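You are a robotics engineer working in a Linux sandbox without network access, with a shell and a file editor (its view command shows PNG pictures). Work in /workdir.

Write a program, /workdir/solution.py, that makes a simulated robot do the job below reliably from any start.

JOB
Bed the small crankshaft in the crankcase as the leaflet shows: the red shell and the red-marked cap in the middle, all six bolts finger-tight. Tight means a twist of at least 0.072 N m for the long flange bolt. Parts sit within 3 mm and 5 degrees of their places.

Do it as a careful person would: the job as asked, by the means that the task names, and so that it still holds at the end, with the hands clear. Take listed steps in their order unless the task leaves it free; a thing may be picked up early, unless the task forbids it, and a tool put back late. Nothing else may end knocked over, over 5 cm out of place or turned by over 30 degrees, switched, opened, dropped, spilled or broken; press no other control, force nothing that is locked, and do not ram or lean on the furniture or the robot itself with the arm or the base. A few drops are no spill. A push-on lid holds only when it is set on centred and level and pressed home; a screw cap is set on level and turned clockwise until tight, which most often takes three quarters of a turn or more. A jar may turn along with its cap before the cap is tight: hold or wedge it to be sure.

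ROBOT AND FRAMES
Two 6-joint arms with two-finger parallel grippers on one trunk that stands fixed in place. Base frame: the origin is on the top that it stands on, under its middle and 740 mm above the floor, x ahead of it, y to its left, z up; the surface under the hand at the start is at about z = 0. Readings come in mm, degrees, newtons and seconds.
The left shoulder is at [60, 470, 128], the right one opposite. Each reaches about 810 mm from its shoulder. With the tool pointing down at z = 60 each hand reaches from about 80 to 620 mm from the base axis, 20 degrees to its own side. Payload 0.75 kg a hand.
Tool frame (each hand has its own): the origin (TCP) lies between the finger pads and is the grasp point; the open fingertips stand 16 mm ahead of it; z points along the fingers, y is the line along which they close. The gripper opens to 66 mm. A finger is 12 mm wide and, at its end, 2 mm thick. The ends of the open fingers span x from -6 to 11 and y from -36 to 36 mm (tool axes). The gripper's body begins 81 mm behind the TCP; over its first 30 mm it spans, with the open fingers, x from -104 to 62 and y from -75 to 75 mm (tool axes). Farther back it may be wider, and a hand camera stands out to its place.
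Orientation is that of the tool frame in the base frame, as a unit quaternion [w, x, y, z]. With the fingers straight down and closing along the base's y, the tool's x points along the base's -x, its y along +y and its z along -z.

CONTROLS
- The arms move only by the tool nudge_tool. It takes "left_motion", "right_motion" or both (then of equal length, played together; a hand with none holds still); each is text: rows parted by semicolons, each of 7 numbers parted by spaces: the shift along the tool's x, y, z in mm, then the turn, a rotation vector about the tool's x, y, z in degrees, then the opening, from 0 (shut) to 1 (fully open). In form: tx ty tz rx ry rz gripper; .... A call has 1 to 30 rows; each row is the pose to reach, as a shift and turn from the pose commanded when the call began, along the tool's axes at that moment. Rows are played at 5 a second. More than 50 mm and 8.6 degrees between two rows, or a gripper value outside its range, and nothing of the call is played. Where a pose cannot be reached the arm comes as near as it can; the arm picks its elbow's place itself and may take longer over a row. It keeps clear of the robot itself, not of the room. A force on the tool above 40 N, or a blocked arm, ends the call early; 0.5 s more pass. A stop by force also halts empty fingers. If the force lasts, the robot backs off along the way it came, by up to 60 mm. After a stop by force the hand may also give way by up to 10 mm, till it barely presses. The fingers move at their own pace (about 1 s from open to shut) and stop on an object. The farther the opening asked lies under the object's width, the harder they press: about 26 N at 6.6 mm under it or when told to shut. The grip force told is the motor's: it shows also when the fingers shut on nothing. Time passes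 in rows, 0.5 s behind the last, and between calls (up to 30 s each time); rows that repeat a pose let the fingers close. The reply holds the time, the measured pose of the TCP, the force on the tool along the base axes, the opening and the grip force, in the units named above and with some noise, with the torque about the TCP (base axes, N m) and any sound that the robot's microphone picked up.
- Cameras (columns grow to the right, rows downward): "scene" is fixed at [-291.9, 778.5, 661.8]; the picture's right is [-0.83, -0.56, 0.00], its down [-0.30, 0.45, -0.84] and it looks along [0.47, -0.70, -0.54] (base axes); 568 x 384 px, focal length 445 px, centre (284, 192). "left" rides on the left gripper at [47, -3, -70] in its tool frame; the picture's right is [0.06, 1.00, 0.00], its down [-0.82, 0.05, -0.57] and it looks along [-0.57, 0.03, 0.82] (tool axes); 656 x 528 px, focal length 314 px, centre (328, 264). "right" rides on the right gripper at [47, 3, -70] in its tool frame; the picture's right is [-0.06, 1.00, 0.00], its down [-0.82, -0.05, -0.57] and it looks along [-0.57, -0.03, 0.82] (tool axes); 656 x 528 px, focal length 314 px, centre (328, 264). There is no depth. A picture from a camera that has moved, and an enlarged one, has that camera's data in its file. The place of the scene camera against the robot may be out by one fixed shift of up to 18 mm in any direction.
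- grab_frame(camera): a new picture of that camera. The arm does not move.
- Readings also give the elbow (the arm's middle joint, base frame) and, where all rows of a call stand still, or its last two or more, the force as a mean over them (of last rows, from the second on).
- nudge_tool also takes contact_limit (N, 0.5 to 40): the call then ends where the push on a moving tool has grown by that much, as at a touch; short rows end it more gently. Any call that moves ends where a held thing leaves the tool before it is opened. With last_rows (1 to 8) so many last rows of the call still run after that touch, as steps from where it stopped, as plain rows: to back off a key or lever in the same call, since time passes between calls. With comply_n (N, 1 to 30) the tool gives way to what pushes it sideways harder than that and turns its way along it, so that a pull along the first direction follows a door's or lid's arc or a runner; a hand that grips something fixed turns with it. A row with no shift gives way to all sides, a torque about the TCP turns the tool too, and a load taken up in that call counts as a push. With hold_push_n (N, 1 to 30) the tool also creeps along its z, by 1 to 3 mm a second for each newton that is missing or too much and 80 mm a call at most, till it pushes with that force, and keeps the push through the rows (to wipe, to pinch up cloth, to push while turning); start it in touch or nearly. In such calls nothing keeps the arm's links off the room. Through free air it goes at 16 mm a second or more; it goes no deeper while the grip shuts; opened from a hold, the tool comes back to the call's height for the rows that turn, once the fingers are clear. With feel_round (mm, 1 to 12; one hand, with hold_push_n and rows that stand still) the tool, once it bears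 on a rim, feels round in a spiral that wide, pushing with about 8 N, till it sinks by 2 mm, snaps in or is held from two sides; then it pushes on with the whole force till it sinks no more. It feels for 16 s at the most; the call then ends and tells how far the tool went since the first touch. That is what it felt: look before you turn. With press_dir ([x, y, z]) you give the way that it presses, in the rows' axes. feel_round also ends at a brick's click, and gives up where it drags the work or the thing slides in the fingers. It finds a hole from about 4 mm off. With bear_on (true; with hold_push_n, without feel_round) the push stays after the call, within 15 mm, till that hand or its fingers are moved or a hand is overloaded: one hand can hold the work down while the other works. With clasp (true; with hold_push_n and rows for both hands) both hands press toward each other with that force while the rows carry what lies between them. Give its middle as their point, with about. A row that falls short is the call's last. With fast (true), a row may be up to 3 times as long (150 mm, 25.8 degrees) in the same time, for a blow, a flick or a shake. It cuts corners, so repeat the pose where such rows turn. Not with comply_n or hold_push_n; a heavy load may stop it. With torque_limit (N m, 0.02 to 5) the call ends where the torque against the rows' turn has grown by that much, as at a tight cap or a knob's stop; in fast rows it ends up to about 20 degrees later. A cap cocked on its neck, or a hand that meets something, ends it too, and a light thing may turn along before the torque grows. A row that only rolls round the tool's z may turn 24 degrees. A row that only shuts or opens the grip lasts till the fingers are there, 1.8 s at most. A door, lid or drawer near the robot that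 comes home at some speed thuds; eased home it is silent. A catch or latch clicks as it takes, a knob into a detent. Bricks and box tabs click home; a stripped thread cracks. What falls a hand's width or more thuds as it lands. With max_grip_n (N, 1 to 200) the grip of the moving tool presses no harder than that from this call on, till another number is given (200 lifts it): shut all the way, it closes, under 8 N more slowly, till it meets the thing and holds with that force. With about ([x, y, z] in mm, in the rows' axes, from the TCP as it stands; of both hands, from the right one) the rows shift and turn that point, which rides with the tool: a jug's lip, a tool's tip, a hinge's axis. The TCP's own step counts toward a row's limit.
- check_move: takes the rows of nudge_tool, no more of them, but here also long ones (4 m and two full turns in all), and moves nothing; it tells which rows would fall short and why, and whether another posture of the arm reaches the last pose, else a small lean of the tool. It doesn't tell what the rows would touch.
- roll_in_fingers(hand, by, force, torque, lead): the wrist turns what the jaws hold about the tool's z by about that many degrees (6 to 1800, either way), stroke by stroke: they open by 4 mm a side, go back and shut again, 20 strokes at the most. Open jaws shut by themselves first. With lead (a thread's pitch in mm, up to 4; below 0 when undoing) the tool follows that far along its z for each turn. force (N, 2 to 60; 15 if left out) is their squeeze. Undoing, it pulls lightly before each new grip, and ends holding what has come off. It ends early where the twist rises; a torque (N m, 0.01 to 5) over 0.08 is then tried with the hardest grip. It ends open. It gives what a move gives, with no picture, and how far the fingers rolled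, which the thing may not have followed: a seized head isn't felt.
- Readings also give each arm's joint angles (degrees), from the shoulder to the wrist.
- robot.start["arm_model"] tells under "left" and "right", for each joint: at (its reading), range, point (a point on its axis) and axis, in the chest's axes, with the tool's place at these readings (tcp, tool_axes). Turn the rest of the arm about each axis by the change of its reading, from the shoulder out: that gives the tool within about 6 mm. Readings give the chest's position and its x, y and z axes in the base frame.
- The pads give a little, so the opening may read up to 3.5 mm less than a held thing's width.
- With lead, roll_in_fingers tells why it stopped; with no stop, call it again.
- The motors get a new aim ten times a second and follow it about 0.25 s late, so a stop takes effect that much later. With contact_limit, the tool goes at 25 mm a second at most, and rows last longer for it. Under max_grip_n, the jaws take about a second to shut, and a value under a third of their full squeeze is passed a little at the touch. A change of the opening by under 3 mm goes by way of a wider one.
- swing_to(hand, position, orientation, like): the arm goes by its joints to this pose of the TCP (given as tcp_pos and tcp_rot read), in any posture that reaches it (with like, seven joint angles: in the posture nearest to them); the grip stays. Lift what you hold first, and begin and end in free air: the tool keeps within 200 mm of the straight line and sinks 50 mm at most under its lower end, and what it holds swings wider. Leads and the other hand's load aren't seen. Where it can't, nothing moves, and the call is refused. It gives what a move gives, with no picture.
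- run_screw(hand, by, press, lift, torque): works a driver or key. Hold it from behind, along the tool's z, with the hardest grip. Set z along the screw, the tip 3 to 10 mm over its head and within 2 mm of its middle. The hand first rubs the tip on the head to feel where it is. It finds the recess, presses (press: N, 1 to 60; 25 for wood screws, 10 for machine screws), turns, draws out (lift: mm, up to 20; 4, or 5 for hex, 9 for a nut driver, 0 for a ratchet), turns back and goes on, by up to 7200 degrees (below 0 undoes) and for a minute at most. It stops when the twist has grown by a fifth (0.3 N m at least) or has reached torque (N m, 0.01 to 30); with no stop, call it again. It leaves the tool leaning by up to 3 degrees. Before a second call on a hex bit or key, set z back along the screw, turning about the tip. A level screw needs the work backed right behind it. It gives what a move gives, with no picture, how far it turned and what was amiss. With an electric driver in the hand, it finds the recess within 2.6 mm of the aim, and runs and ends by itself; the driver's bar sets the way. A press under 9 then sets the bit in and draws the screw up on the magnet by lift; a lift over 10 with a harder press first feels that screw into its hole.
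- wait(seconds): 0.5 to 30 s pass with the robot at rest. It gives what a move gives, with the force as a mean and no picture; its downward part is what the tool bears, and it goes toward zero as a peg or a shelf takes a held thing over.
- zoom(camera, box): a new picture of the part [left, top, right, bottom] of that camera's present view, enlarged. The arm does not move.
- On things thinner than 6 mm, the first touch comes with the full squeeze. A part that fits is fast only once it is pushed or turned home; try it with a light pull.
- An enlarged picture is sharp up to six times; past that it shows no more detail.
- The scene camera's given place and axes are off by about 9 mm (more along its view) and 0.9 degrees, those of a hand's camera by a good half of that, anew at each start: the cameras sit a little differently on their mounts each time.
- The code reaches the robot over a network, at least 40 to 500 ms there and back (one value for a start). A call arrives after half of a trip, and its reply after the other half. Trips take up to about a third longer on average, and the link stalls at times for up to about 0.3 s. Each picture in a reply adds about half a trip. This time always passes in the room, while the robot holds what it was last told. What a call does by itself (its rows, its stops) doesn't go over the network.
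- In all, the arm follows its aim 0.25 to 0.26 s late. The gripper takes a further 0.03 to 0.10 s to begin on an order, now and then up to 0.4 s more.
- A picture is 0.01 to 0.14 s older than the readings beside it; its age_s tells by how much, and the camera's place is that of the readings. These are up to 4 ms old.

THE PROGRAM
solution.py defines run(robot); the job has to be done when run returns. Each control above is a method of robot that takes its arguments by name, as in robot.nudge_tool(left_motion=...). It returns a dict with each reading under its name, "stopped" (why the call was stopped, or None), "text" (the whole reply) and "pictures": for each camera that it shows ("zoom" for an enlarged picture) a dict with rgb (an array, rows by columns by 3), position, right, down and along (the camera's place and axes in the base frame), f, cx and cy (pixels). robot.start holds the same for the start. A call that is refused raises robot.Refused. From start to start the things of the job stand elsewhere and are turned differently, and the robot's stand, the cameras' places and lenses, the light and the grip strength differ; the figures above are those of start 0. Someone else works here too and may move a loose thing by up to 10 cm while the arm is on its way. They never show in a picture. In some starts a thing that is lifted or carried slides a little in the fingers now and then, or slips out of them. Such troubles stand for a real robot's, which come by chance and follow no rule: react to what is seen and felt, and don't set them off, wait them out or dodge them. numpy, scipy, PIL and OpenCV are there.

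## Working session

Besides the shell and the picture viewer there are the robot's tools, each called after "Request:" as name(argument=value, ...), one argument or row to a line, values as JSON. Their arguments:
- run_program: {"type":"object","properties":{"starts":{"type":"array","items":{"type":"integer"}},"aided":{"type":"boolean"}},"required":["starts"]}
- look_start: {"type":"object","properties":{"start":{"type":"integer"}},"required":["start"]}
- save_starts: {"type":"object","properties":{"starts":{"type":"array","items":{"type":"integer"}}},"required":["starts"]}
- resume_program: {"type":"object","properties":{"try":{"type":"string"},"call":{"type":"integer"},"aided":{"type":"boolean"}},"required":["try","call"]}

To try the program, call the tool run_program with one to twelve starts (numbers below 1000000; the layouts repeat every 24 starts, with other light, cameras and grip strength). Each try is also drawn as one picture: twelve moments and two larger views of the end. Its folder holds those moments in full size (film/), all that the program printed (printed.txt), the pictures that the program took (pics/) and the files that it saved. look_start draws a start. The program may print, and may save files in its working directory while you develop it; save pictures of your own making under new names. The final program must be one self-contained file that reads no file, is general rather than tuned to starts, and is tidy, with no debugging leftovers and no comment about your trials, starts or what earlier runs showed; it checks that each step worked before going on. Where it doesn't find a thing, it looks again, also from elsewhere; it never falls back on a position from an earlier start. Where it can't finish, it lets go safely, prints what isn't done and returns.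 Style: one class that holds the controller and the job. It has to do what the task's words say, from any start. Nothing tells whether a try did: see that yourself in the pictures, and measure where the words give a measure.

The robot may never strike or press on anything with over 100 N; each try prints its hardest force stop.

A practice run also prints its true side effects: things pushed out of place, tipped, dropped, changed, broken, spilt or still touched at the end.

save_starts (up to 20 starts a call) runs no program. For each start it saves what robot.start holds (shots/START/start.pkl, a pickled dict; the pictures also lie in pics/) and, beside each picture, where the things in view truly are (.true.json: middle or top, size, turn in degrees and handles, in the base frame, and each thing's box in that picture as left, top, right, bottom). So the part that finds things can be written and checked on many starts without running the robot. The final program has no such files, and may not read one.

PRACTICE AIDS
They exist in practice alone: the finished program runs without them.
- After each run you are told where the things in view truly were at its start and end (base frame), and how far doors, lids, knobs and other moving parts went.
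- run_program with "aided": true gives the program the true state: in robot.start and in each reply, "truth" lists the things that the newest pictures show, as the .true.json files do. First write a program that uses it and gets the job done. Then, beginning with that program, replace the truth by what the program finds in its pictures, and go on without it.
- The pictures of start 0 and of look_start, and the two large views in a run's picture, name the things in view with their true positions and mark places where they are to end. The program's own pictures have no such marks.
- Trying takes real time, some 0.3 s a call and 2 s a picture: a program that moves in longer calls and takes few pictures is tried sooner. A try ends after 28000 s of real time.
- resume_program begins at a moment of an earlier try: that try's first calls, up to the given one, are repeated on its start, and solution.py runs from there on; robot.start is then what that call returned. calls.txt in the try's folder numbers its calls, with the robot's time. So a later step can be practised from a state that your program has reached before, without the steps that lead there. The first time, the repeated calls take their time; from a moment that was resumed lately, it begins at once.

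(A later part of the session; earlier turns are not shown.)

```bash
cd /workdir && cat src/p6_control.py
```

```text
class Assembler:
    """Drives both arms through the job. Poses are true ones, in the base frame, unless called read."""

    def __init__(self, robot):
        self.robot = robot
        self.reading = robot.start
        self.aim = {hand: self.read_pose(hand) for hand in HANDS}
        self.aim_known = {hand: False for hand in HANDS}
        self.opening = {hand: 1.0 for hand in HANDS}
        self.load = {hand: 0.0 for hand in HANDS}
        self.extra_push = {hand: np.zeros((2, 6)) for hand in HANDS}
        self.offsets = {hand: np.zeros(6) for hand in HANDS}
        self.read_mount = {hand: inv(self.read_pose(hand)) @ camera_reading(robot.start["pictures"][hand])
                           for hand in HANDS}
        self.finger_mount, self.mount = dict(self.read_mount), dict(self.read_mount)
        self.plain_view = {hand: robot.start["pictures"][hand] for hand in HANDS}
        self.free_twist = {hand: [0.11] for hand in HANDS}
        self.case = None
        self.case_views = []
        self.things = []
        self.crankcase = None

    # ------------------------------------------------------------ readings

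    def call(self, control, **arguments):
        reply = getattr(self.robot, control)(**arguments)
        if "left_tcp_pos" in reply:
            self.reading = reply
        return reply

    def read_pose(self, hand):
        w, x, y, z = self.reading[hand + "_tcp_rot"]
        return pose(self.reading[hand + "_tcp_pos"], Rotation.from_quat((x, y, z, w)).as_matrix())

    def read_joints(self, hand):
        """The joint readings, sharpened by the reading of the tool's pose."""
        joints = np.delete(self.reading[hand + "_joint angles"], 2) * JOINT_SIGNS[hand]
        weights = np.array((0.4, 0.4, 0.4, 0.6, 0.6, 0.6))
        jacobian = tool_jacobian(hand, joints) * weights[:, None]
        error = pose_error(self.read_pose(hand), tool_pose(hand, joints)) * weights
        return joints + np.linalg.solve(jacobian.T @ jacobian + np.eye(6), jacobian.T @ error)

    def tool(self, hand):
        return tool_pose(hand, self.read_joints(hand) + self.offsets[hand])

    def gap(self, hand):
        return self.reading[hand + "_finger_gap"]

    # ------------------------------------------------------------ motion

    def play(self, hand, aims, **options):
        """Plays read poses as rows; tells whether all of them ran."""
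        rows, last = [], self.aim[hand]
        for aim in aims:
            step = untwist(inv(last) @ aim)
            longest_turn = 8 if np.abs(step[:5]).max() > 1e-6 else 23
            count = int(max(np.linalg.norm(step[:3]) / 46, np.linalg.norm(step[3:]) / longest_turn)) + 1
            rows += [last @ twist(step * (index + 1) / count) for index in range(count)]
            last = aim
        while rows:
            steps = [untwist(inv(self.aim[hand]) @ row) for row in rows[:30]]
            count = next((index for index, step in enumerate(steps) if np.linalg.norm(step[3:]) > 156), len(steps))
            reply = self.call("nudge_tool", **{hand + "_motion": as_rows(steps[:count], self.opening[hand])}, **options)
            if reply["stopped"] or "out of reach" in reply["text"]:
                self.aim_known[hand] = False
                self.restore_aim(hand)
                return False
            self.aim[hand], rows = rows[count - 1], rows[count:]
        return True

    def aim_for(self, hand, joints, push=np.zeros(6)):
        """The read pose that holds the joints here, or pushes them (-1..1) just through their friction."""
        sag, friction = sag_and_friction(hand, joints, self.load[hand])
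        backward, forward = self.extra_push[hand]
        return tool_pose(hand, joints - sag + (forward - backward) / 2 + push * (friction + (forward + backward) / 2))

    def move(self, hand, target, pace=22.0, **options):
        """Takes the tool along a straight line, at about pace mm a row."""
        self.restore_aim(hand)
        start, here = self.tool(hand), self.read_joints(hand)
        there = joints_for(hand, target) - self.offsets[hand]
        count = int(max(np.linalg.norm(target[:3, 3] - start[:3, 3]) / pace, np.abs(there - here)[3:].max() / 6)) + 1
        path = [here]
        for share in np.arange(1, count + 1) / count:
            share -= 0.7 * np.sin(2 * np.pi * share) / (2 * np.pi)
            between = tool_pose(hand, here + share * (there - here) + self.offsets[hand])
            between[:3, 3] = start[:3, 3] + share * (target[:3, 3] - start[:3, 3])
            path.append(joints_for(hand, between) - self.offsets[hand])
        pushes = np.tanh(np.diff(path, axis=0) * count / 0.08)
        aims = [self.aim_for(hand, joints, push) for joints, push in zip(path[1:], pushes)]
        return self.play(hand, [self.aim_for(hand, here, pushes[0])] + aims + [aims[-1], self.aim_for(hand, there)],
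                         **options)

    def make_way(self, hand):
        other = HANDS[hand == "left"]
        if self.tool(other)[1, 3] * SIDE[other] < 270:
            self.park(other)

    def travel(self, hand, target):
        """Goes up, across and down to the target, with the other hand out of the way."""
        self.make_way(hand)
        here = self.tool(hand)
        stops = [target]
        if np.linalg.norm((target - here)[:2, 3]) > 8 or np.linalg.norm(pose_error(target, here)[3:]) > 15:
            stops = [at_height(stop, TRAVEL_HEIGHT) for stop in (here, target) if stop[2, 3] < TRAVEL_HEIGHT - 5] + stops
        return all(self.move(hand, leaned(hand, stop)) for stop in stops)

    def park(self, hand):
        here = self.tool(hand)
        if here[2, 3] < TRAVEL_HEIGHT - 5:
            self.move(hand, leaned(hand, at_height(here, TRAVEL_HEIGHT)))
        self.move(hand, pointing_down((150, 300 * SIDE[hand], 240)))

    def clear(self, hand, target):
        """Whether the arm gets down to this pose without meeting the robot, by its readings and in truth."""
        if not within_reach(hand, target):
            return False
        self.make_way(hand)
        here, there = self.read_joints(hand), joints_for(hand, target)
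        path = [at_height(tool_pose(hand, here + share * (there - here)), 215) for share in (0.33, 0.67, 1)]
        rows = [np.zeros(6)]
        for stop in [leaned(hand, stop) for stop in path] + [target, tool_pose(hand, there - self.offsets[hand])]:
            row = untwist(inv(self.aim[hand]) @ stop)
            other_way = row[3:] - 360 * unit(row[3:])
            row[3:] = min(row[3:], other_way, key=lambda vector: np.linalg.norm(vector - rows[-1][3:]))
            rows.append(row)
        return "fall short" not in self.call("check_move", **{hand + "_motion": as_rows(rows[1:], 1)})["text"]

    def settle(self, hand, target, across=0.35, height=0.8, angle=0.5, tries=30):
        """Works the joints through their friction in short pulses until the tool rests at the target."""
        there = joints_for(hand, target) - self.offsets[hand]
        tolerance = np.r_[np.broadcast_to(across, 2), height, np.broadcast_to(angle, 3)]
        lever = np.abs(tool_jacobian(hand, there) / tolerance[:, None]).max(0)
        friction, learnt = sag_and_friction(hand, there, self.load[hand])[1], self.extra_push[hand]
        for _ in range(tries):
            if (np.abs(pose_error(target, self.tool(hand))) < tolerance).all():
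                return True
            here = self.read_joints(hand)
            push = np.where(np.abs(there - here) * lever > 0.4, np.sign(there - here), 0)
            goal = np.where(push, there, here)
            pulse = self.aim_for(hand, goal, push)
            if not self.play(hand, [pulse, pulse, self.aim_for(hand, goal)]):
                break
            reached = self.read_joints(hand)
            short = np.clip(0.5 * (goal - reached) * push, -0.8 * friction, 0.4 * friction)
            short += 0.12 * friction * ((reached - here) * push < 0.03)
            self.extra_push[hand] = np.clip(self.extra_push[hand] + short * np.stack([push < 0, push > 0]),
                                            -2 * friction, 2.5 * friction)
        self.extra_push[hand] = learnt
        return False

    def bear(self, hand, load):
        """Takes up a weight (N) where the tool stands; a negative one presses straight down."""
        here = self.read_joints(hand)
        aims = []
        for self.load[hand] in np.linspace(self.load[hand], load, 4)[1:]:
            aims.append(self.aim_for(hand, here))
        return self.play(hand, aims)

    def restore_aim(self, hand):
        """Rows count from the arm's aim, which a stop leaves unknown: sets one that holds the arm where it is."""
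        if not self.aim_known[hand]:
            joints = self.read_joints(hand)
            self.aim[hand] = tool_pose(hand, joints - sag_and_friction(hand, joints, self.load[hand])[0])
            x, y, z, w = Rotation.from_matrix(self.aim[hand][:3, :3]).as_quat().tolist()
            with contextlib.suppress(self.robot.Refused):
                self.call("swing_to", hand=hand, position=self.aim[hand][:3, 3].tolist(), orientation=[w, x, y, z],
                          like=list(self.reading[hand + "_joint angles"]))
                self.aim_known[hand] = True

    def set_fingers(self, hand, gap, **options):
        self.opening[hand] = float(np.clip(gap / FULL_GAP, 0, 1))
        self.play(hand, [self.aim[hand]] * 3, **options)

    # ------------------------------------------------------------ pictures

    def look(self, hand, points=None):
        """A picture from the resting hand, enlarged to hold the points; "camera" is its true pose."""
        self.call("wait", seconds=0.6)
        if points is None:
            picture = self.call("grab_frame", camera=hand)["pictures"][hand]
        else:
            plain = self.plain_view[hand]
            size = np.array(plain["rgb"].shape[1::-1], float)
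            pixels = np.clip(project(plain, apply(inv(self.tool(hand) @ self.mount[hand]), points)), 0, size)
            half = size / 2 * np.clip((np.ptp(pixels, axis=0) / size).max(), 0.25, 1)
            centre = np.clip((pixels.min(0) + pixels.max(0)) / 2, half, size - half)
            frame = [int(edge) for edge in (*(centre - half), *(centre + half))]
            picture = self.call("zoom", camera=hand, box=frame)["pictures"]["zoom"]
        picture = dict(picture, hand=hand, gap=self.gap(hand))
        picture["joints"] = joints_for(hand, camera_reading(picture) @ inv(self.read_mount[hand]))
        self.orient(picture)
        return picture

    def orient(self, picture):
        hand = picture["hand"]
        picture["tool"] = tool_pose(hand, picture["joints"] + self.offsets[hand])
        picture["camera"] = picture["tool"] @ self.mount[hand]
        picture["fingers"] = (finger_shape(picture["gap"])["hiders"], inv(self.mount[hand]))

    # ------------------------------------------------------------ calibration

    def find_fingers(self, hand):
        """Measures where the camera sits on the hand, from the fingers that it sees."""
        self.set_fingers(hand, 30)
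        picture = self.look(hand, apply(self.tool(hand), [(22, y, z) for y in (-38, 38) for z in (-25, 55)]))
        fingers, nominal = finger_shape(picture["gap"]), inv(self.read_mount[hand])
        fits = [fit_model([(picture, ())], fingers, nominal @ pose(start), (5, 5, 7, 0.3, 0.3, 0.3), 4.0, nominal)
                for start in itertools.product((-6, 0, 6), (-6, 0, 6), (-9, 0, 9))]
        place, share = max(fits, key=lambda fit: fit[1])[:2]
        self.set_fingers(hand, FULL_GAP)
        if share > 0.7:
            self.finger_mount[hand] = self.mount[hand] = inv(place)
        return share > 0.7

    def learn_offsets(self):
        """Solves for the crankcase's pose and the errors of joints and mounts that explain all views of it."""
        def unpack(unknown):
            errors = dict(zip(HANDS, unknown[4:].reshape(2, 12)))
            return (pose(unknown[:3], rot(Z * unknown[3])), {hand: errors[hand][:6] for hand in HANDS},
                    {hand: pose(FINGERTIP) @ twist(errors[hand][6:]) @ pose(-FINGERTIP) @ self.finger_mount[hand]
                     for hand in HANDS})

        def misfit(unknown):
            case, offsets, mount = unpack(unknown)
            errors = [untwist(inv(tool_pose(hand, joints + offsets[hand]) @ mount[hand] @ seen) @ case)
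                      / (0.6, 0.6, 0.7, 0.2, 0.25, 0.15) for hand, joints, seen in self.case_views]
            spread = (0.7, 0.7, 0.7, 4, 4, 4, 0.5, 0.1, 0.7, 0.5, 0.5, 0.2)
            return np.r_[np.ravel(errors), (unknown[4:].reshape(2, 12) / spread).ravel(), (unknown[2] - CASE_HEIGHT) / 0.3]

        start = np.r_[self.case[:3, 3], heading(self.case[:3, 0]),
                      np.ravel([np.r_[self.offsets[hand], np.zeros(6)] for hand in HANDS])]
        self.case, self.offsets, self.mount = unpack(least_squares(misfit, start, loss="soft_l1", f_scale=2.0).x)

    def view_crankcase(self, hand, target):
        """Looks at the crankcase from this pose and learns from it; tells whether it was seen."""
        self.move(hand, target)
        known = any(view[0] == hand for view in self.case_views)
        corners = [(x, y, 0) for x in (-75, 75) for y in (-95, 95)]
        picture = self.look(hand, apply(self.case, corners) if known else None)
        fit = None
        if known:
            fit = fit_model([(picture, [picture["fingers"]])], CASE, inv(picture["camera"]) @ self.case,
                            (5, 5, 5, 2, 2, 2), 5.0)
        if fit is None or fit[1] < 0.6 or fit[2] < 200:
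            fit = find_crankcase(picture, picture["camera"], [picture["fingers"]])
        if fit is None:
            return False
        seen = fit[0]
        if (picture["camera"] @ seen)[:3, 0] @ (X if self.case is None else self.case[:3, 0]) < 0:
            seen = seen @ turn(z=180)
        if self.case is None:
            self.case = picture["camera"] @ seen
        self.case_views.append((hand, picture["joints"], seen))
        self.learn_offsets()
        return True

    def calibrate(self, hand):
        side = SIDE[hand]
        any(self.find_fingers(hand) for _ in range(3))
        stops = ((90, 150, 235, -30), (100, 100, 235, 0), (150, 200, 235, -70), (120, 60, 200, -20), (110, 150, 200, 0),
                 (150, 120, 200, -80))
        if not any(self.view_crankcase(hand, pointing_down((x, y * side, z), yaw * side)) for x, y, z, yaw in stops):
            raise RuntimeError("the crankcase was not found")
        for x, y, z, yaw in ((-25, 70, 110, -30), (0, 90, 100, -80), (-35, 20, 100, 0), (-30, -20, 70, 35),
                             (0, 10, 65, 0), (35, 70, 90, -120)):
            target = pointing_down(self.case[:3, 3] + (x, y * side, z), yaw * side)
            while np.linalg.norm(to_wrist(hand, target)) > LONGEST_REACH - 15:
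                target[1, 3] += 5 * side
            self.view_crankcase(hand, target)
        self.park(hand)
```

```bash
cd /workdir && cat src/p7_handling.py
```

```text
    def read_flywheel_end(self):
        """Turns the crankcase's frame so that the label's arrow points along -y; tells whether it was read."""
        for hand in sorted(HANDS, key=lambda hand: -SIDE[hand] * self.case[1, 3]):
            for side in (-1, 1):
                label = apply(self.case, (70.5 * side, 0, -62))
                self.travel(hand, pointing_down((label[0] + 15 * side, label[1] + 100 * SIDE[hand], 240), -90 * SIDE[hand]))
                arrow = read_label(self.look(hand, label + grid(X, Y, 60, 120)), label)
                if arrow > 0:
                    self.case = self.case @ turn(z=180)
                    self.case_views = [(by, joints, seen @ turn(z=180)) for by, joints, seen in self.case_views]
                if arrow:
                    return True
        return False

    # ------------------------------------------------------------ knowing where things are
    # A thing has a kind, a place and may be "in" a holder or the crankcase, at its "slot" there, or "held".

    def contents(self, thing):
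        return [part for part in self.things if part["in"] is thing]

    def set_place(self, thing, place):
        thing["place"] = place
        for part in self.contents(thing):
            part["place"] = place @ part["slot"]

    def add_thing(self, kind, place, holder=None, slot=None):
        self.things.append({"kind": kind, "place": place, "holder": holder, "in": holder, "slot": slot,
                            "held": None, "missed": 0})
        return self.things[-1]

    def model_of(self, thing):
        return combine([(SHAPES[thing["kind"]], np.eye(4))]
                       + [(SHAPES[part["kind"]], part["slot"]) for part in self.contents(thing)])

    def occluders(self, picture, skip=()):
        """The fingers and the things nearby, as they hide others in this picture."""
        seen = inv(picture["camera"])
        return [picture["fingers"]] + [
            (SHAPES[thing["kind"]], seen @ thing["place"]) for thing in self.things
            if all(thing is not other for other in skip) and np.linalg.norm((seen @ thing["place"])[:3, 3]) < 330]

    def fit(self, picture, model, guess, spread, reach, others):
        """Fits a model near a guess in the base frame; gives its pose and the share of edges found."""
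        place, share, count = fit_model([(picture, others)], model, inv(picture["camera"]) @ guess, spread, reach)
        return picture["camera"] @ place, share if count > 25 else 0.0

    def fit_case(self, picture):
        """The crankcase's pose as the hand that took this picture must reckon with it."""
        place, share = self.fit(picture, CASE, self.case, (3, 3, 1, 0.4, 0.4, 0.5), 2.5,
                                self.occluders(picture, [self.crankcase]))
        return place if share > 0.5 else self.case

    def fit_standing(self, picture, thing, half, yaws, height):
        """Searches round the place of a thing that stands level, its height known to about so many mm."""
        model, seen = self.model_of(thing), inv(picture["camera"])
        others = self.occluders(picture, [thing] + self.contents(thing))
        places = [seen @ upright(thing["place"]) @ turn(z=yaw) for yaw in yaws]
        found = sweep(picture, model, places, grid(seen[:3, 0], seen[:3, 1], half, 1.5), others, 1.5)
        fits = [self.fit(picture, model, picture["camera"] @ place, (3, 3, height, 0.1, 0.1, 4), 2.0, others)
                for _, place in found]
        return max(fits, key=lambda fit: fit[1], default=(thing["place"], 0.0))

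    def fit_held(self, picture, part):
        """The pose in the tool's frame of the part in the fingers, where it may have slid or swung."""
        model, seen = SHAPES[part["kind"]], inv(self.mount[picture["hand"]])
        others = [picture["fingers"]]
        unmoved = fit_model([(picture, others)], model, seen @ part["held"], (1, 0.1, 0.1, 0.1, 0.3, 0.3), 1.0)
        places = [seen @ pose(FINGERTIP) @ turn(y=angle) @ pose(-FINGERTIP) @ part["held"]
                  for angle in (0, -3, 3, -6, 6, -10, 10)]
        aside = 0.1 if part["kind"] == "bolt" else 1.0
        found = sweep(picture, model, places, grid(aside * seen[:3, 0], seen[:3, 2], 5, 1.0), others, 1.0)
        fits = [fit_model([(picture, others)], model, place, (2 * aside, 0.3 * aside, 2, 0.5 * aside, 3, 0.5), 1.5)
                for _, place in found]
        place, share = max([unmoved] + fits, key=lambda fit: fit[1] + 0.04 * (fit is unmoved)
                           - 0.005 * np.linalg.norm(untwist(inv(unmoved[0]) @ fit[0])))[:2]
        return inv(seen) @ place, share

    def spot(self, picture, thing, least=0.5):
        """Looks for a thing anywhere on the bench in this picture and notes its place; gives how well it shows."""
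        kind = thing["kind"]
        others = [other["place"] for other in self.things if other is not thing and other["place"] is not None
                  and other["kind"] in FOOTPRINTS]
        if kind not in picture:
            picture[kind] = scan(picture, self.model_of(thing), 180 if "cap" in kind else 360)
        for share, place in picture[kind]:
            if (share > least and all(np.linalg.norm((place - other)[:2, 3]) > 15 for other in others)
                    and ("cap" not in kind or is_marked(picture, place) == (kind == "wide cap"))):
                self.set_place(thing, upright(place))
                return share
        return 0.0

    def look_over(self, hand, x, y):
        self.travel(hand, pointing_down((x, y, 290)))
        return self.look(hand, [(x + ahead, y + aside, 0) for ahead in (-57, 153) for aside in (-190, 190)])

    def survey(self, things):
        """Looks over the bench till these things are found; gives those that were not."""
        shares = np.full(len(things), 0.48)
        for thing in things:
            thing["place"] = None
        rounds = (((0, 250), (130, 250), (260, 250)), ((260, 140), (140, 130), (-60, 230), (230, 380)))
        for stops in rounds:
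            for hand, (x, y) in itertools.product(HANDS, stops):
                if (shares < 0.6).any():
                    picture = self.look_over(hand, x, y * SIDE[hand])
                    for index in np.flatnonzero(shares < 0.6):
                        shares[index] = max(shares[index], self.spot(picture, things[index], shares[index]))
            if (shares > 0.55).all():
                break
        return [thing for thing in things if thing["place"] is None]

    def locate(self, hand, thing, tool):
        """Looks from above the tool's pose at a thing on the bench; tells whether it is still about there."""
        self.travel(hand, at_height(tool, TRAVEL_HEIGHT))
        corners = grid(FOOTPRINTS[thing["kind"]][0] * X, FOOTPRINTS[thing["kind"]][1] * Y, 1.3, 2.6)
        picture = self.look(hand, apply(thing["place"], np.vstack([corners, corners + 45 * Z])))
        place, share = self.fit_standing(picture, thing, 12, (-6, -3, 0, 3, 6), 1.5)
        if share > 0.52:
            self.set_place(thing, at_height(upright(place), place[2, 3] / 2))
            shells = [part for part in self.contents(thing) if "shell" in part["kind"]]
            if any(shell["kind"] == "red shell" for shell in shells):
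                reddest = max(shells, key=lambda shell: redness(picture, apply(shell["place"], -15.2 * Z)))
                for shell in shells:
                    shell["kind"] = "red shell" if shell is reddest else "copper shell"
            return True
        if not self.spot(self.look(hand), thing):
            if "cap" in thing["kind"]:
                self.recover(thing)
            elif self.survey([thing]):
                raise RuntimeError(f"the {thing['kind']} was not found")
        return False

    # ------------------------------------------------------------ taking parts

    def grasps(self, hand, part):
        """The tool's poses in which it can take the part, the handiest first."""
        spec = HANDLING[part["kind"]]
        options = [upright(part["place"]) @ gripping((0, 0, 0), yaw) @ inv(gripping((0, 0, 0))) @ gripping(spec["tips"])
                   for yaw in np.arange(0, 360, min(spec["period"], 180))]
        return sorted((tool for tool in options if within_reach(hand, tool)), key=lambda tool: tool[0, 0])

    def is_free(self, thing, place):
        """Whether a thing could stand here without touching another."""
        half_x, half_y = FOOTPRINTS[thing["kind"]]
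        points = apply(place, grid(half_x * X, half_y * Y, 1, 0.1))
        others = [(other["kind"], other["place"]) for other in self.things
                  if other is not thing and other["in"] is None and other["kind"] in FOOTPRINTS]
        return all((np.abs(apply(inv(where), points)[:, :2]) > np.add(FOOTPRINTS[kind], 4)).any(1).all()
                   for kind, where in others + [("mast", np.eye(4))])

    def handles(self, hand, holder):
        """Poses of the tool, and openings, in which it can slide a holder over the bench."""
        outward = unit((holder["place"][:3, 3] - SHOULDER[hand]) * (1, 1, 0))
        if holder["kind"] == "bolt holder":
            bolt = max(self.contents(holder), key=lambda bolt: bolt["place"][:3, 3] @ outward)
            return [(tool, 26) for tool in self.grasps(hand, bolt)]
        far = 52 * np.sign(outward @ holder["place"][:3, 1])
        return [(holder["place"] @ gripping((0, y, 12), yaw), 56) for y in (0, far) for yaw in (-90, 90)]

    def slide(self, hand, holder, goal):
        """Slides a holder over the bench to another place; tells whether it could be taken hold of."""
        motion = goal @ inv(holder["place"])
        for tool, gap in self.handles(hand, holder):
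            if self.clear(hand, tool) and self.clear(hand, motion @ tool):
                self.travel(hand, shift(z=45) @ tool)
                self.set_fingers(hand, gap)
                self.sink(hand, tool, 30, 1.0)
                self.move(hand, tool, 6)
                self.set_fingers(hand, 0)
                if self.gap(hand) > gap - 20:
                    self.move(hand, motion @ tool, 4)
                    self.settle(hand, motion @ tool, 2.0, 2.0, 2.0, 4)
                    holder.setdefault("home", holder["place"])
                    self.set_place(holder, goal)
                self.let_go(hand, gap, 50)
                return True
        return False

    def drag(self, hand, part):
        """Draws a loose part lengthwise away from the arm's own base, under the shut fingertips."""
        model = fallen_shape(part["kind"])
        core = apply(part["place"], model["core"])
        middle, axis = core.mean(0), np.linalg.svd((core - core.mean(0)) * (1, 1, 0))[2][0]
        ways = sorted((axis, -axis), key=lambda way: way @ (SHOULDER[hand] - middle))
        for way, lean in itertools.product(ways, (10, 20, 30)):
            column = middle + 0.9 * ((core - middle) @ way).max() * way + np.arange(45, -20, -0.5)[:, None] * Z
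            top = column[inside(apply(inv(part["place"]), column), model["solids"]).argmax()]
            tool = pointing_down(top - Z, heading(top - SHOULDER[hand]), lean) @ pose(-FINGERTIP)
            if not self.obstructed(core + 50 * way + 2 * Z, part).any() and self.clear(hand, tool):
                self.travel(hand, shift(z=45) @ tool)
                self.set_fingers(hand, 0)
                self.sink(hand, tool, 8, 0.7, 1.0)
                self.move(hand, tool, 2)
                self.bear(hand, -7)
                self.move(hand, pose(45 * way) @ tool, 3)
                self.let_go(hand, 0, 50)
                part["place"] = pose(22 * way) @ part["place"]
                return True
        return False

    def make_room(self, hand, part):
        """Moves a part, or its holder, away from the arm's own base till the fingers can get at it."""
        holder = part["in"]
        if holder is None:
            return self.drag(hand, part)
        outward = heading(part["place"][:3, 3] - SHOULDER[hand])
        yaws = (0, -20, 20) if holder["kind"] == "shell holder" else (0,)
        for length, yaw, swerve in itertools.product((15, 30, 45, 60, 75), yaws, (0, 20, -20, 40, -40)):
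            step = rot(Z * (outward + swerve)) @ X
            halfway, nearly, goal = (pose(way * step) @ holder["place"] @ turn(z=yaw * share)
                                     for way, share in ((length / 2, 0.5), (length - 7, 1), (length, 1)))
            if (self.is_free(holder, halfway) and self.is_free(holder, goal)
                    and any(self.clear(hand, nearly @ inv(holder["place"]) @ tool) for tool in self.grasps(hand, part))):
                return self.slide(hand, holder, goal)
        return False

    def put_back(self, holder):
        """Slides a holder back where it stood, if it had to be moved far."""
        hand, home = HANDS[int(holder["place"][1, 3] < 0)], holder.get("home", holder["place"])
        for _ in range(3):
            away = untwist(inv(home) @ holder["place"])
            if np.linalg.norm(away[:2]) < 25 and abs(away[5]) < 15:
                return
            if self.locate(hand, holder, pointing_down(holder["place"][:3, 3])) and self.is_free(holder, home):
                self.slide(hand, holder, at_height(home, holder["place"][2, 3]))

    def holds(self, hand, width):
        return abs(self.gap(hand) - width) < 2.5

    def sink(self, hand, target, height, across, angle=0.5, pace=4.0, tries=30):
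        """Goes to a height above the target and comes to rest exactly there."""
        target = leaned(hand, shift(z=height) @ target)
        return self.move(hand, target, pace) and self.settle(hand, target, across, 1.0, angle, tries)

    def take(self, hand, part):
        """Takes a part from the bench, its holder or the crankcase and lifts it; tells whether it is held."""
        spec, seated = HANDLING[part["kind"]], part["in"] is self.crankcase
        self.set_fingers(hand, FULL_GAP)
        if not seated and not self.locate(hand, part["in"] or part, self.grasps(hand, part)[0]):
            return False
        tool = next((tool for tool in self.grasps(hand, part) if self.clear(hand, tool)), None)
        if tool is None:
            if seated or not self.make_room(hand, part):
                raise RuntimeError(f"the {part['kind']} lies where the fingers cannot get at it")
            return False
        self.travel(hand, shift(z=18 if part["kind"] == "bolt" else 45) @ tool)
        picture = self.look(hand, apply(part["place"], grid(X, Y, 1, 2) * (100 if spec["weight"] > 5 else 50)))
        place, share = self.fit_standing(picture, part, 4, range(-30, 30, 10) if spec["period"] == 60 else (-3, 0, 3), 0.1)
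        part["missed"] = part["missed"] + 1 if share < 0.5 else 0
        if part["missed"] > 1:
            self.recover(part)
        if share < 0.5:
            return False
        part["place"] = upright(place)
        tool = min(self.grasps(hand, part), key=lambda option: np.linalg.norm(pose_error(option, tool)[3:]))
        return self.grasp(hand, part, tool, spec["width"], spec["room"] if seated else 14)

    def grasp(self, hand, part, tool, width, room):
        """Comes down on a part, shuts the fingers at this pose and lifts it; tells whether it is held."""
        self.set_fingers(hand, width + room)
        self.sink(hand, tool, 16, 0.6, 0.8, 8)
        if self.move(hand, tool, 4) and self.tool(hand)[2, 3] < tool[2, 3] + 4:
            self.settle(hand, tool, 0.4, 0.5, 0.6)
        miss = untwist(inv(tool) @ self.tool(hand)) * (1, 0, 1, 0, 1, 0)
        held = inv(tool @ twist(miss)) @ part["place"]
        if np.linalg.norm(miss[:3]) < 2.5:
            self.set_fingers(hand, 0)
        if not self.holds(hand, width):
            self.let_go(hand, width + room)
            return False
        part.update({"in": None, "slot": None, "held": held, "taken at": part["place"]})
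        self.bear(hand, HANDLING[part["kind"]]["weight"])
        self.move(hand, leaned(hand, shift(z=42) @ tool), 5)
        return self.holds(hand, width)

    def let_go(self, hand, gap, rise=40):
        self.bear(hand, 0)
        self.set_fingers(hand, gap)
        self.move(hand, leaned(hand, shift(z=rise) @ self.tool(hand)), 8)
        self.set_fingers(hand, FULL_GAP)

    # ------------------------------------------------------------ setting parts in

    def approach(self, hand, part, seat, held):
        """Whether the tool reaches a seat, and the seat turned, as the part allows, so that the tool stands handiest."""
        spec = HANDLING[part["kind"]]
        options = [(turned, shift(z=spec["hover"] - 5) @ self.case @ turned @ inv(held))
                   for turned in (seat @ turn(z=yaw) for yaw in range(0, 360, spec["period"]))]
        turned, tool = min(options, key=lambda option: option[1][0, 0] - 0.5 * within_reach(hand, option[1]))
        return "shell" in part["kind"] or within_reach(hand, tool), turned

    def check_hold(self, picture, part):
        held, share = self.fit_held(picture, part)
        if share > 0.45:
            part["held"] = held

    def sight(self, hand, part, seat):
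        """Looks at the held part and the crankcase; gives the tool's pose that seats the part."""
        picture = self.look(hand)
        if part["kind"] != "bolt":
            self.check_hold(picture, part)
        part["place"] = picture["tool"] @ part["held"]
        return self.fit_case(picture) @ seat @ inv(part["held"])

    def lay_shell(self, hand, part, seat, target):
        """Lets the shell slip in from just above its saddle, then squeezes it flush with the saddle's wall."""
        width, saddle = HANDLING[part["kind"]]["width"], target @ part["held"]
        above = max(1.5, saddle[2, 3] - 15.3 - apply(target, FINGERTIP)[2])
        self.sink(hand, target, above + 8, 0.35, pace=6)
        self.move(hand, leaned(hand, shift(z=above) @ target), 3)
        self.set_fingers(hand, width + 8)
        self.move(hand, leaned(hand, upright(saddle) @ gripping((0, 0, -20), 180 * (saddle[:3, 0] @ target[:3, 0] > 0))), 3)
        self.set_fingers(hand, 0)
        self.let_go(hand, width + 10, 48)
        return True

    def lay_crankshaft(self, hand, part, seat, target):
        self.sink(hand, target, 31, (0.5, 0.4), 0.3)
        self.move(hand, shift(z=10) @ target, 4)
        target = self.sight(hand, part, seat)
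        for height in (6, 3):
            self.sink(hand, target, height, (0.15, 0.8), (0.4, 0.6, 0.15), 3)
        self.move(hand, shift(z=-2) @ target, 2)
        self.let_go(hand, 52, 45)
        return True

    def lay_cap(self, hand, part, seat, target):
        self.sink(hand, target, 30, (0.6, 0.4), 0.4)
        self.sink(hand, target, 7, (0.4, 0.3), 0.4)
        self.sink(hand, target, 2, (0.5, 0.25), 0.4, 2)
        self.move(hand, shift(z=-1) @ target, 2)
        self.bear(hand, -8)
        self.bear(hand, 0)
        self.settle(hand, at_height(target, self.tool(hand)[2, 3]), (0.8, 0.25), 1.5, 1.0, 6)
        self.let_go(hand, HANDLING[part["kind"]]["width"] + 6)
        return True

    def feel_for_hole(self, hand, target):
        """Dips the held bolt into a hole near the target; gives the target that is right, or None."""
        for along, aside in ((0, 0), (1.5, 0), (-1.5, 0), (0, 1.3), (0, -1.3), (3, 0), (-3, 0)):
            trial = pose(along * unit(target[:3, 0] * (1, 1, 0)) + aside * target[:3, 1]) @ target
            self.sink(hand, trial, 34, 0.35, 0.35, tries=12)
            self.move(hand, shift(z=24) @ trial, 3)
            if self.tool(hand)[2, 3] < target[2, 3] + 28:
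                return trial
        self.move(hand, leaned(hand, shift(z=39) @ target), 4)
        return None

    def lay_bolt(self, hand, part, seat, target):
        """Finds the hole, then lowers the bolt onto its thread."""
        target = self.feel_for_hole(hand, target)
        if target is None:
            return False
        self.move(hand, shift(z=7) @ target, 4)
        self.settle(hand, shift(z=7) @ target, 0.5, 1.5, 0.5, 4)
        self.move(hand, shift(z=0.5) @ target, 2)
        self.let_go(hand, 23, 20)
        return True

    def set_in(self, hand, part, seat):
        """Carries the held part to a seat (crankcase's frame), lowers it in and lets go; tells whether it did."""
        spec, lay = HANDLING[part["kind"]], getattr(self, "lay_" + family(part["kind"]))
        seat = self.approach(hand, part, seat, part["held"])[1]
        beside = pointing_down((130, self.case[1, 3] + 190 * SIDE[hand], TRAVEL_HEIGHT))
        for _ in range(3):
            # A dark bolt shows well only with the bench behind it.
            if part["kind"] == "bolt" and self.travel(hand, beside):
                self.check_hold(self.look(hand, apply(self.tool(hand) @ part["held"], (-50 * Z, 25 * Z))), part)
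            if self.holds(hand, spec["width"]):
                self.travel(hand, shift(z=spec["hover"]) @ self.case @ seat @ inv(part["held"]))
            if not self.holds(hand, spec["width"]):
                return False
            if lay(hand, part, seat, self.sight(hand, part, seat)):
                part.update({"in": self.crankcase, "slot": seat, "held": None, "place": self.case @ seat})
                return True
        return False

    def inspect(self, hand, part):
        """Measures a part in the crankcase; gives its error (mm, degrees) in its slot, or None where it does not show."""
        rolls = [turn(y=angle) for angle in range(-40, 41, 10)]
        spread, starts = {"shell": ((0.2, 1, 0.2, 0.3, 8, 0.3), rolls),
                          "crankshaft": ((0.5, 1, 0.5, 0.3, 8, 0.3), rolls[2:-2]),
                          "cap": ((1, 1, 0.2, 0.5, 1, 1), [shift(z=height) for height in (0, 2, 4)]),
                          "bolt": ((0.5, 0.5, 0.5, 0.2, 0.2, 8), [shift(z=height) @ turn(z=angle) for angle in (-20, 0, 20)
                                                                 for height in (0, 2, 4, 6, -2)])}[family(part["kind"])]
        for yaw in (None, -30, 5):
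            if yaw is not None:
                self.travel(hand, gripping(apply(self.case @ part["slot"], 60 * Z), yaw * SIDE[hand]))
            picture = self.look(hand)
            seat, others = self.fit_case(picture) @ part["slot"], self.occluders(picture, [part])
            fits = [self.fit(picture, SHAPES[part["kind"]], seat @ start, spread, 1.5, others) for start in starts]
            place, share = max(fits, key=lambda fit: fit[1] - 0.02 * np.linalg.norm((fit[0] - seat)[:3, 3]))
            if share > 0.48:
                part["place"] = self.case @ part["slot"] @ inv(seat) @ place
                return untwist(inv(seat) @ place)
        return None

    def level(self, hand, part, roll):
        """Presses the raised side of a rolled shell or crankshaft down with the shut fingertips."""
        side = -np.sign(roll)
        point = (18.5 * side, 0, -0.3) if "shell" in part["kind"] else (15 * side, -33.5 * side, 12)
        target = gripping(apply(self.case @ part["slot"], point), wrap(heading(self.case[:3, 0]), 180))
        self.set_fingers(hand, 0)
        self.sink(hand, target, 22, 0.6, 0.8, 8)
        self.move(hand, leaned(hand, target), 2)
        self.settle(hand, leaned(hand, target), 1.5, 0.5, 1.0, 8)
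        self.let_go(hand, 0, 40)

    def true_up(self, hand, part):
        """Levels a part in the crankcase if it has rolled; gives the error that is left, as inspect does."""
        most_roll = {"shell": 7.5, "crankshaft": 3}.get(family(part["kind"]), np.inf)
        for tries_left in (3, 2, 1, 0):
            error = self.inspect(hand, part)
            if error is None or abs(error[4]) < most_roll or not tries_left:
                return error
            self.level(hand, part, error[4])

    def sits(self, hand, part):
        """Whether a part lies right in its slot in the crankcase; one that is gone is sought."""
        error = self.true_up(hand, part)
        if error is None:
            self.recover(part)
            return False
        return "shell" in part["kind"] or (np.abs(error[:5]) < (2, 2, 2.5 if part["kind"] == "bolt" else 1.6, 3, 4.5)).all()
```

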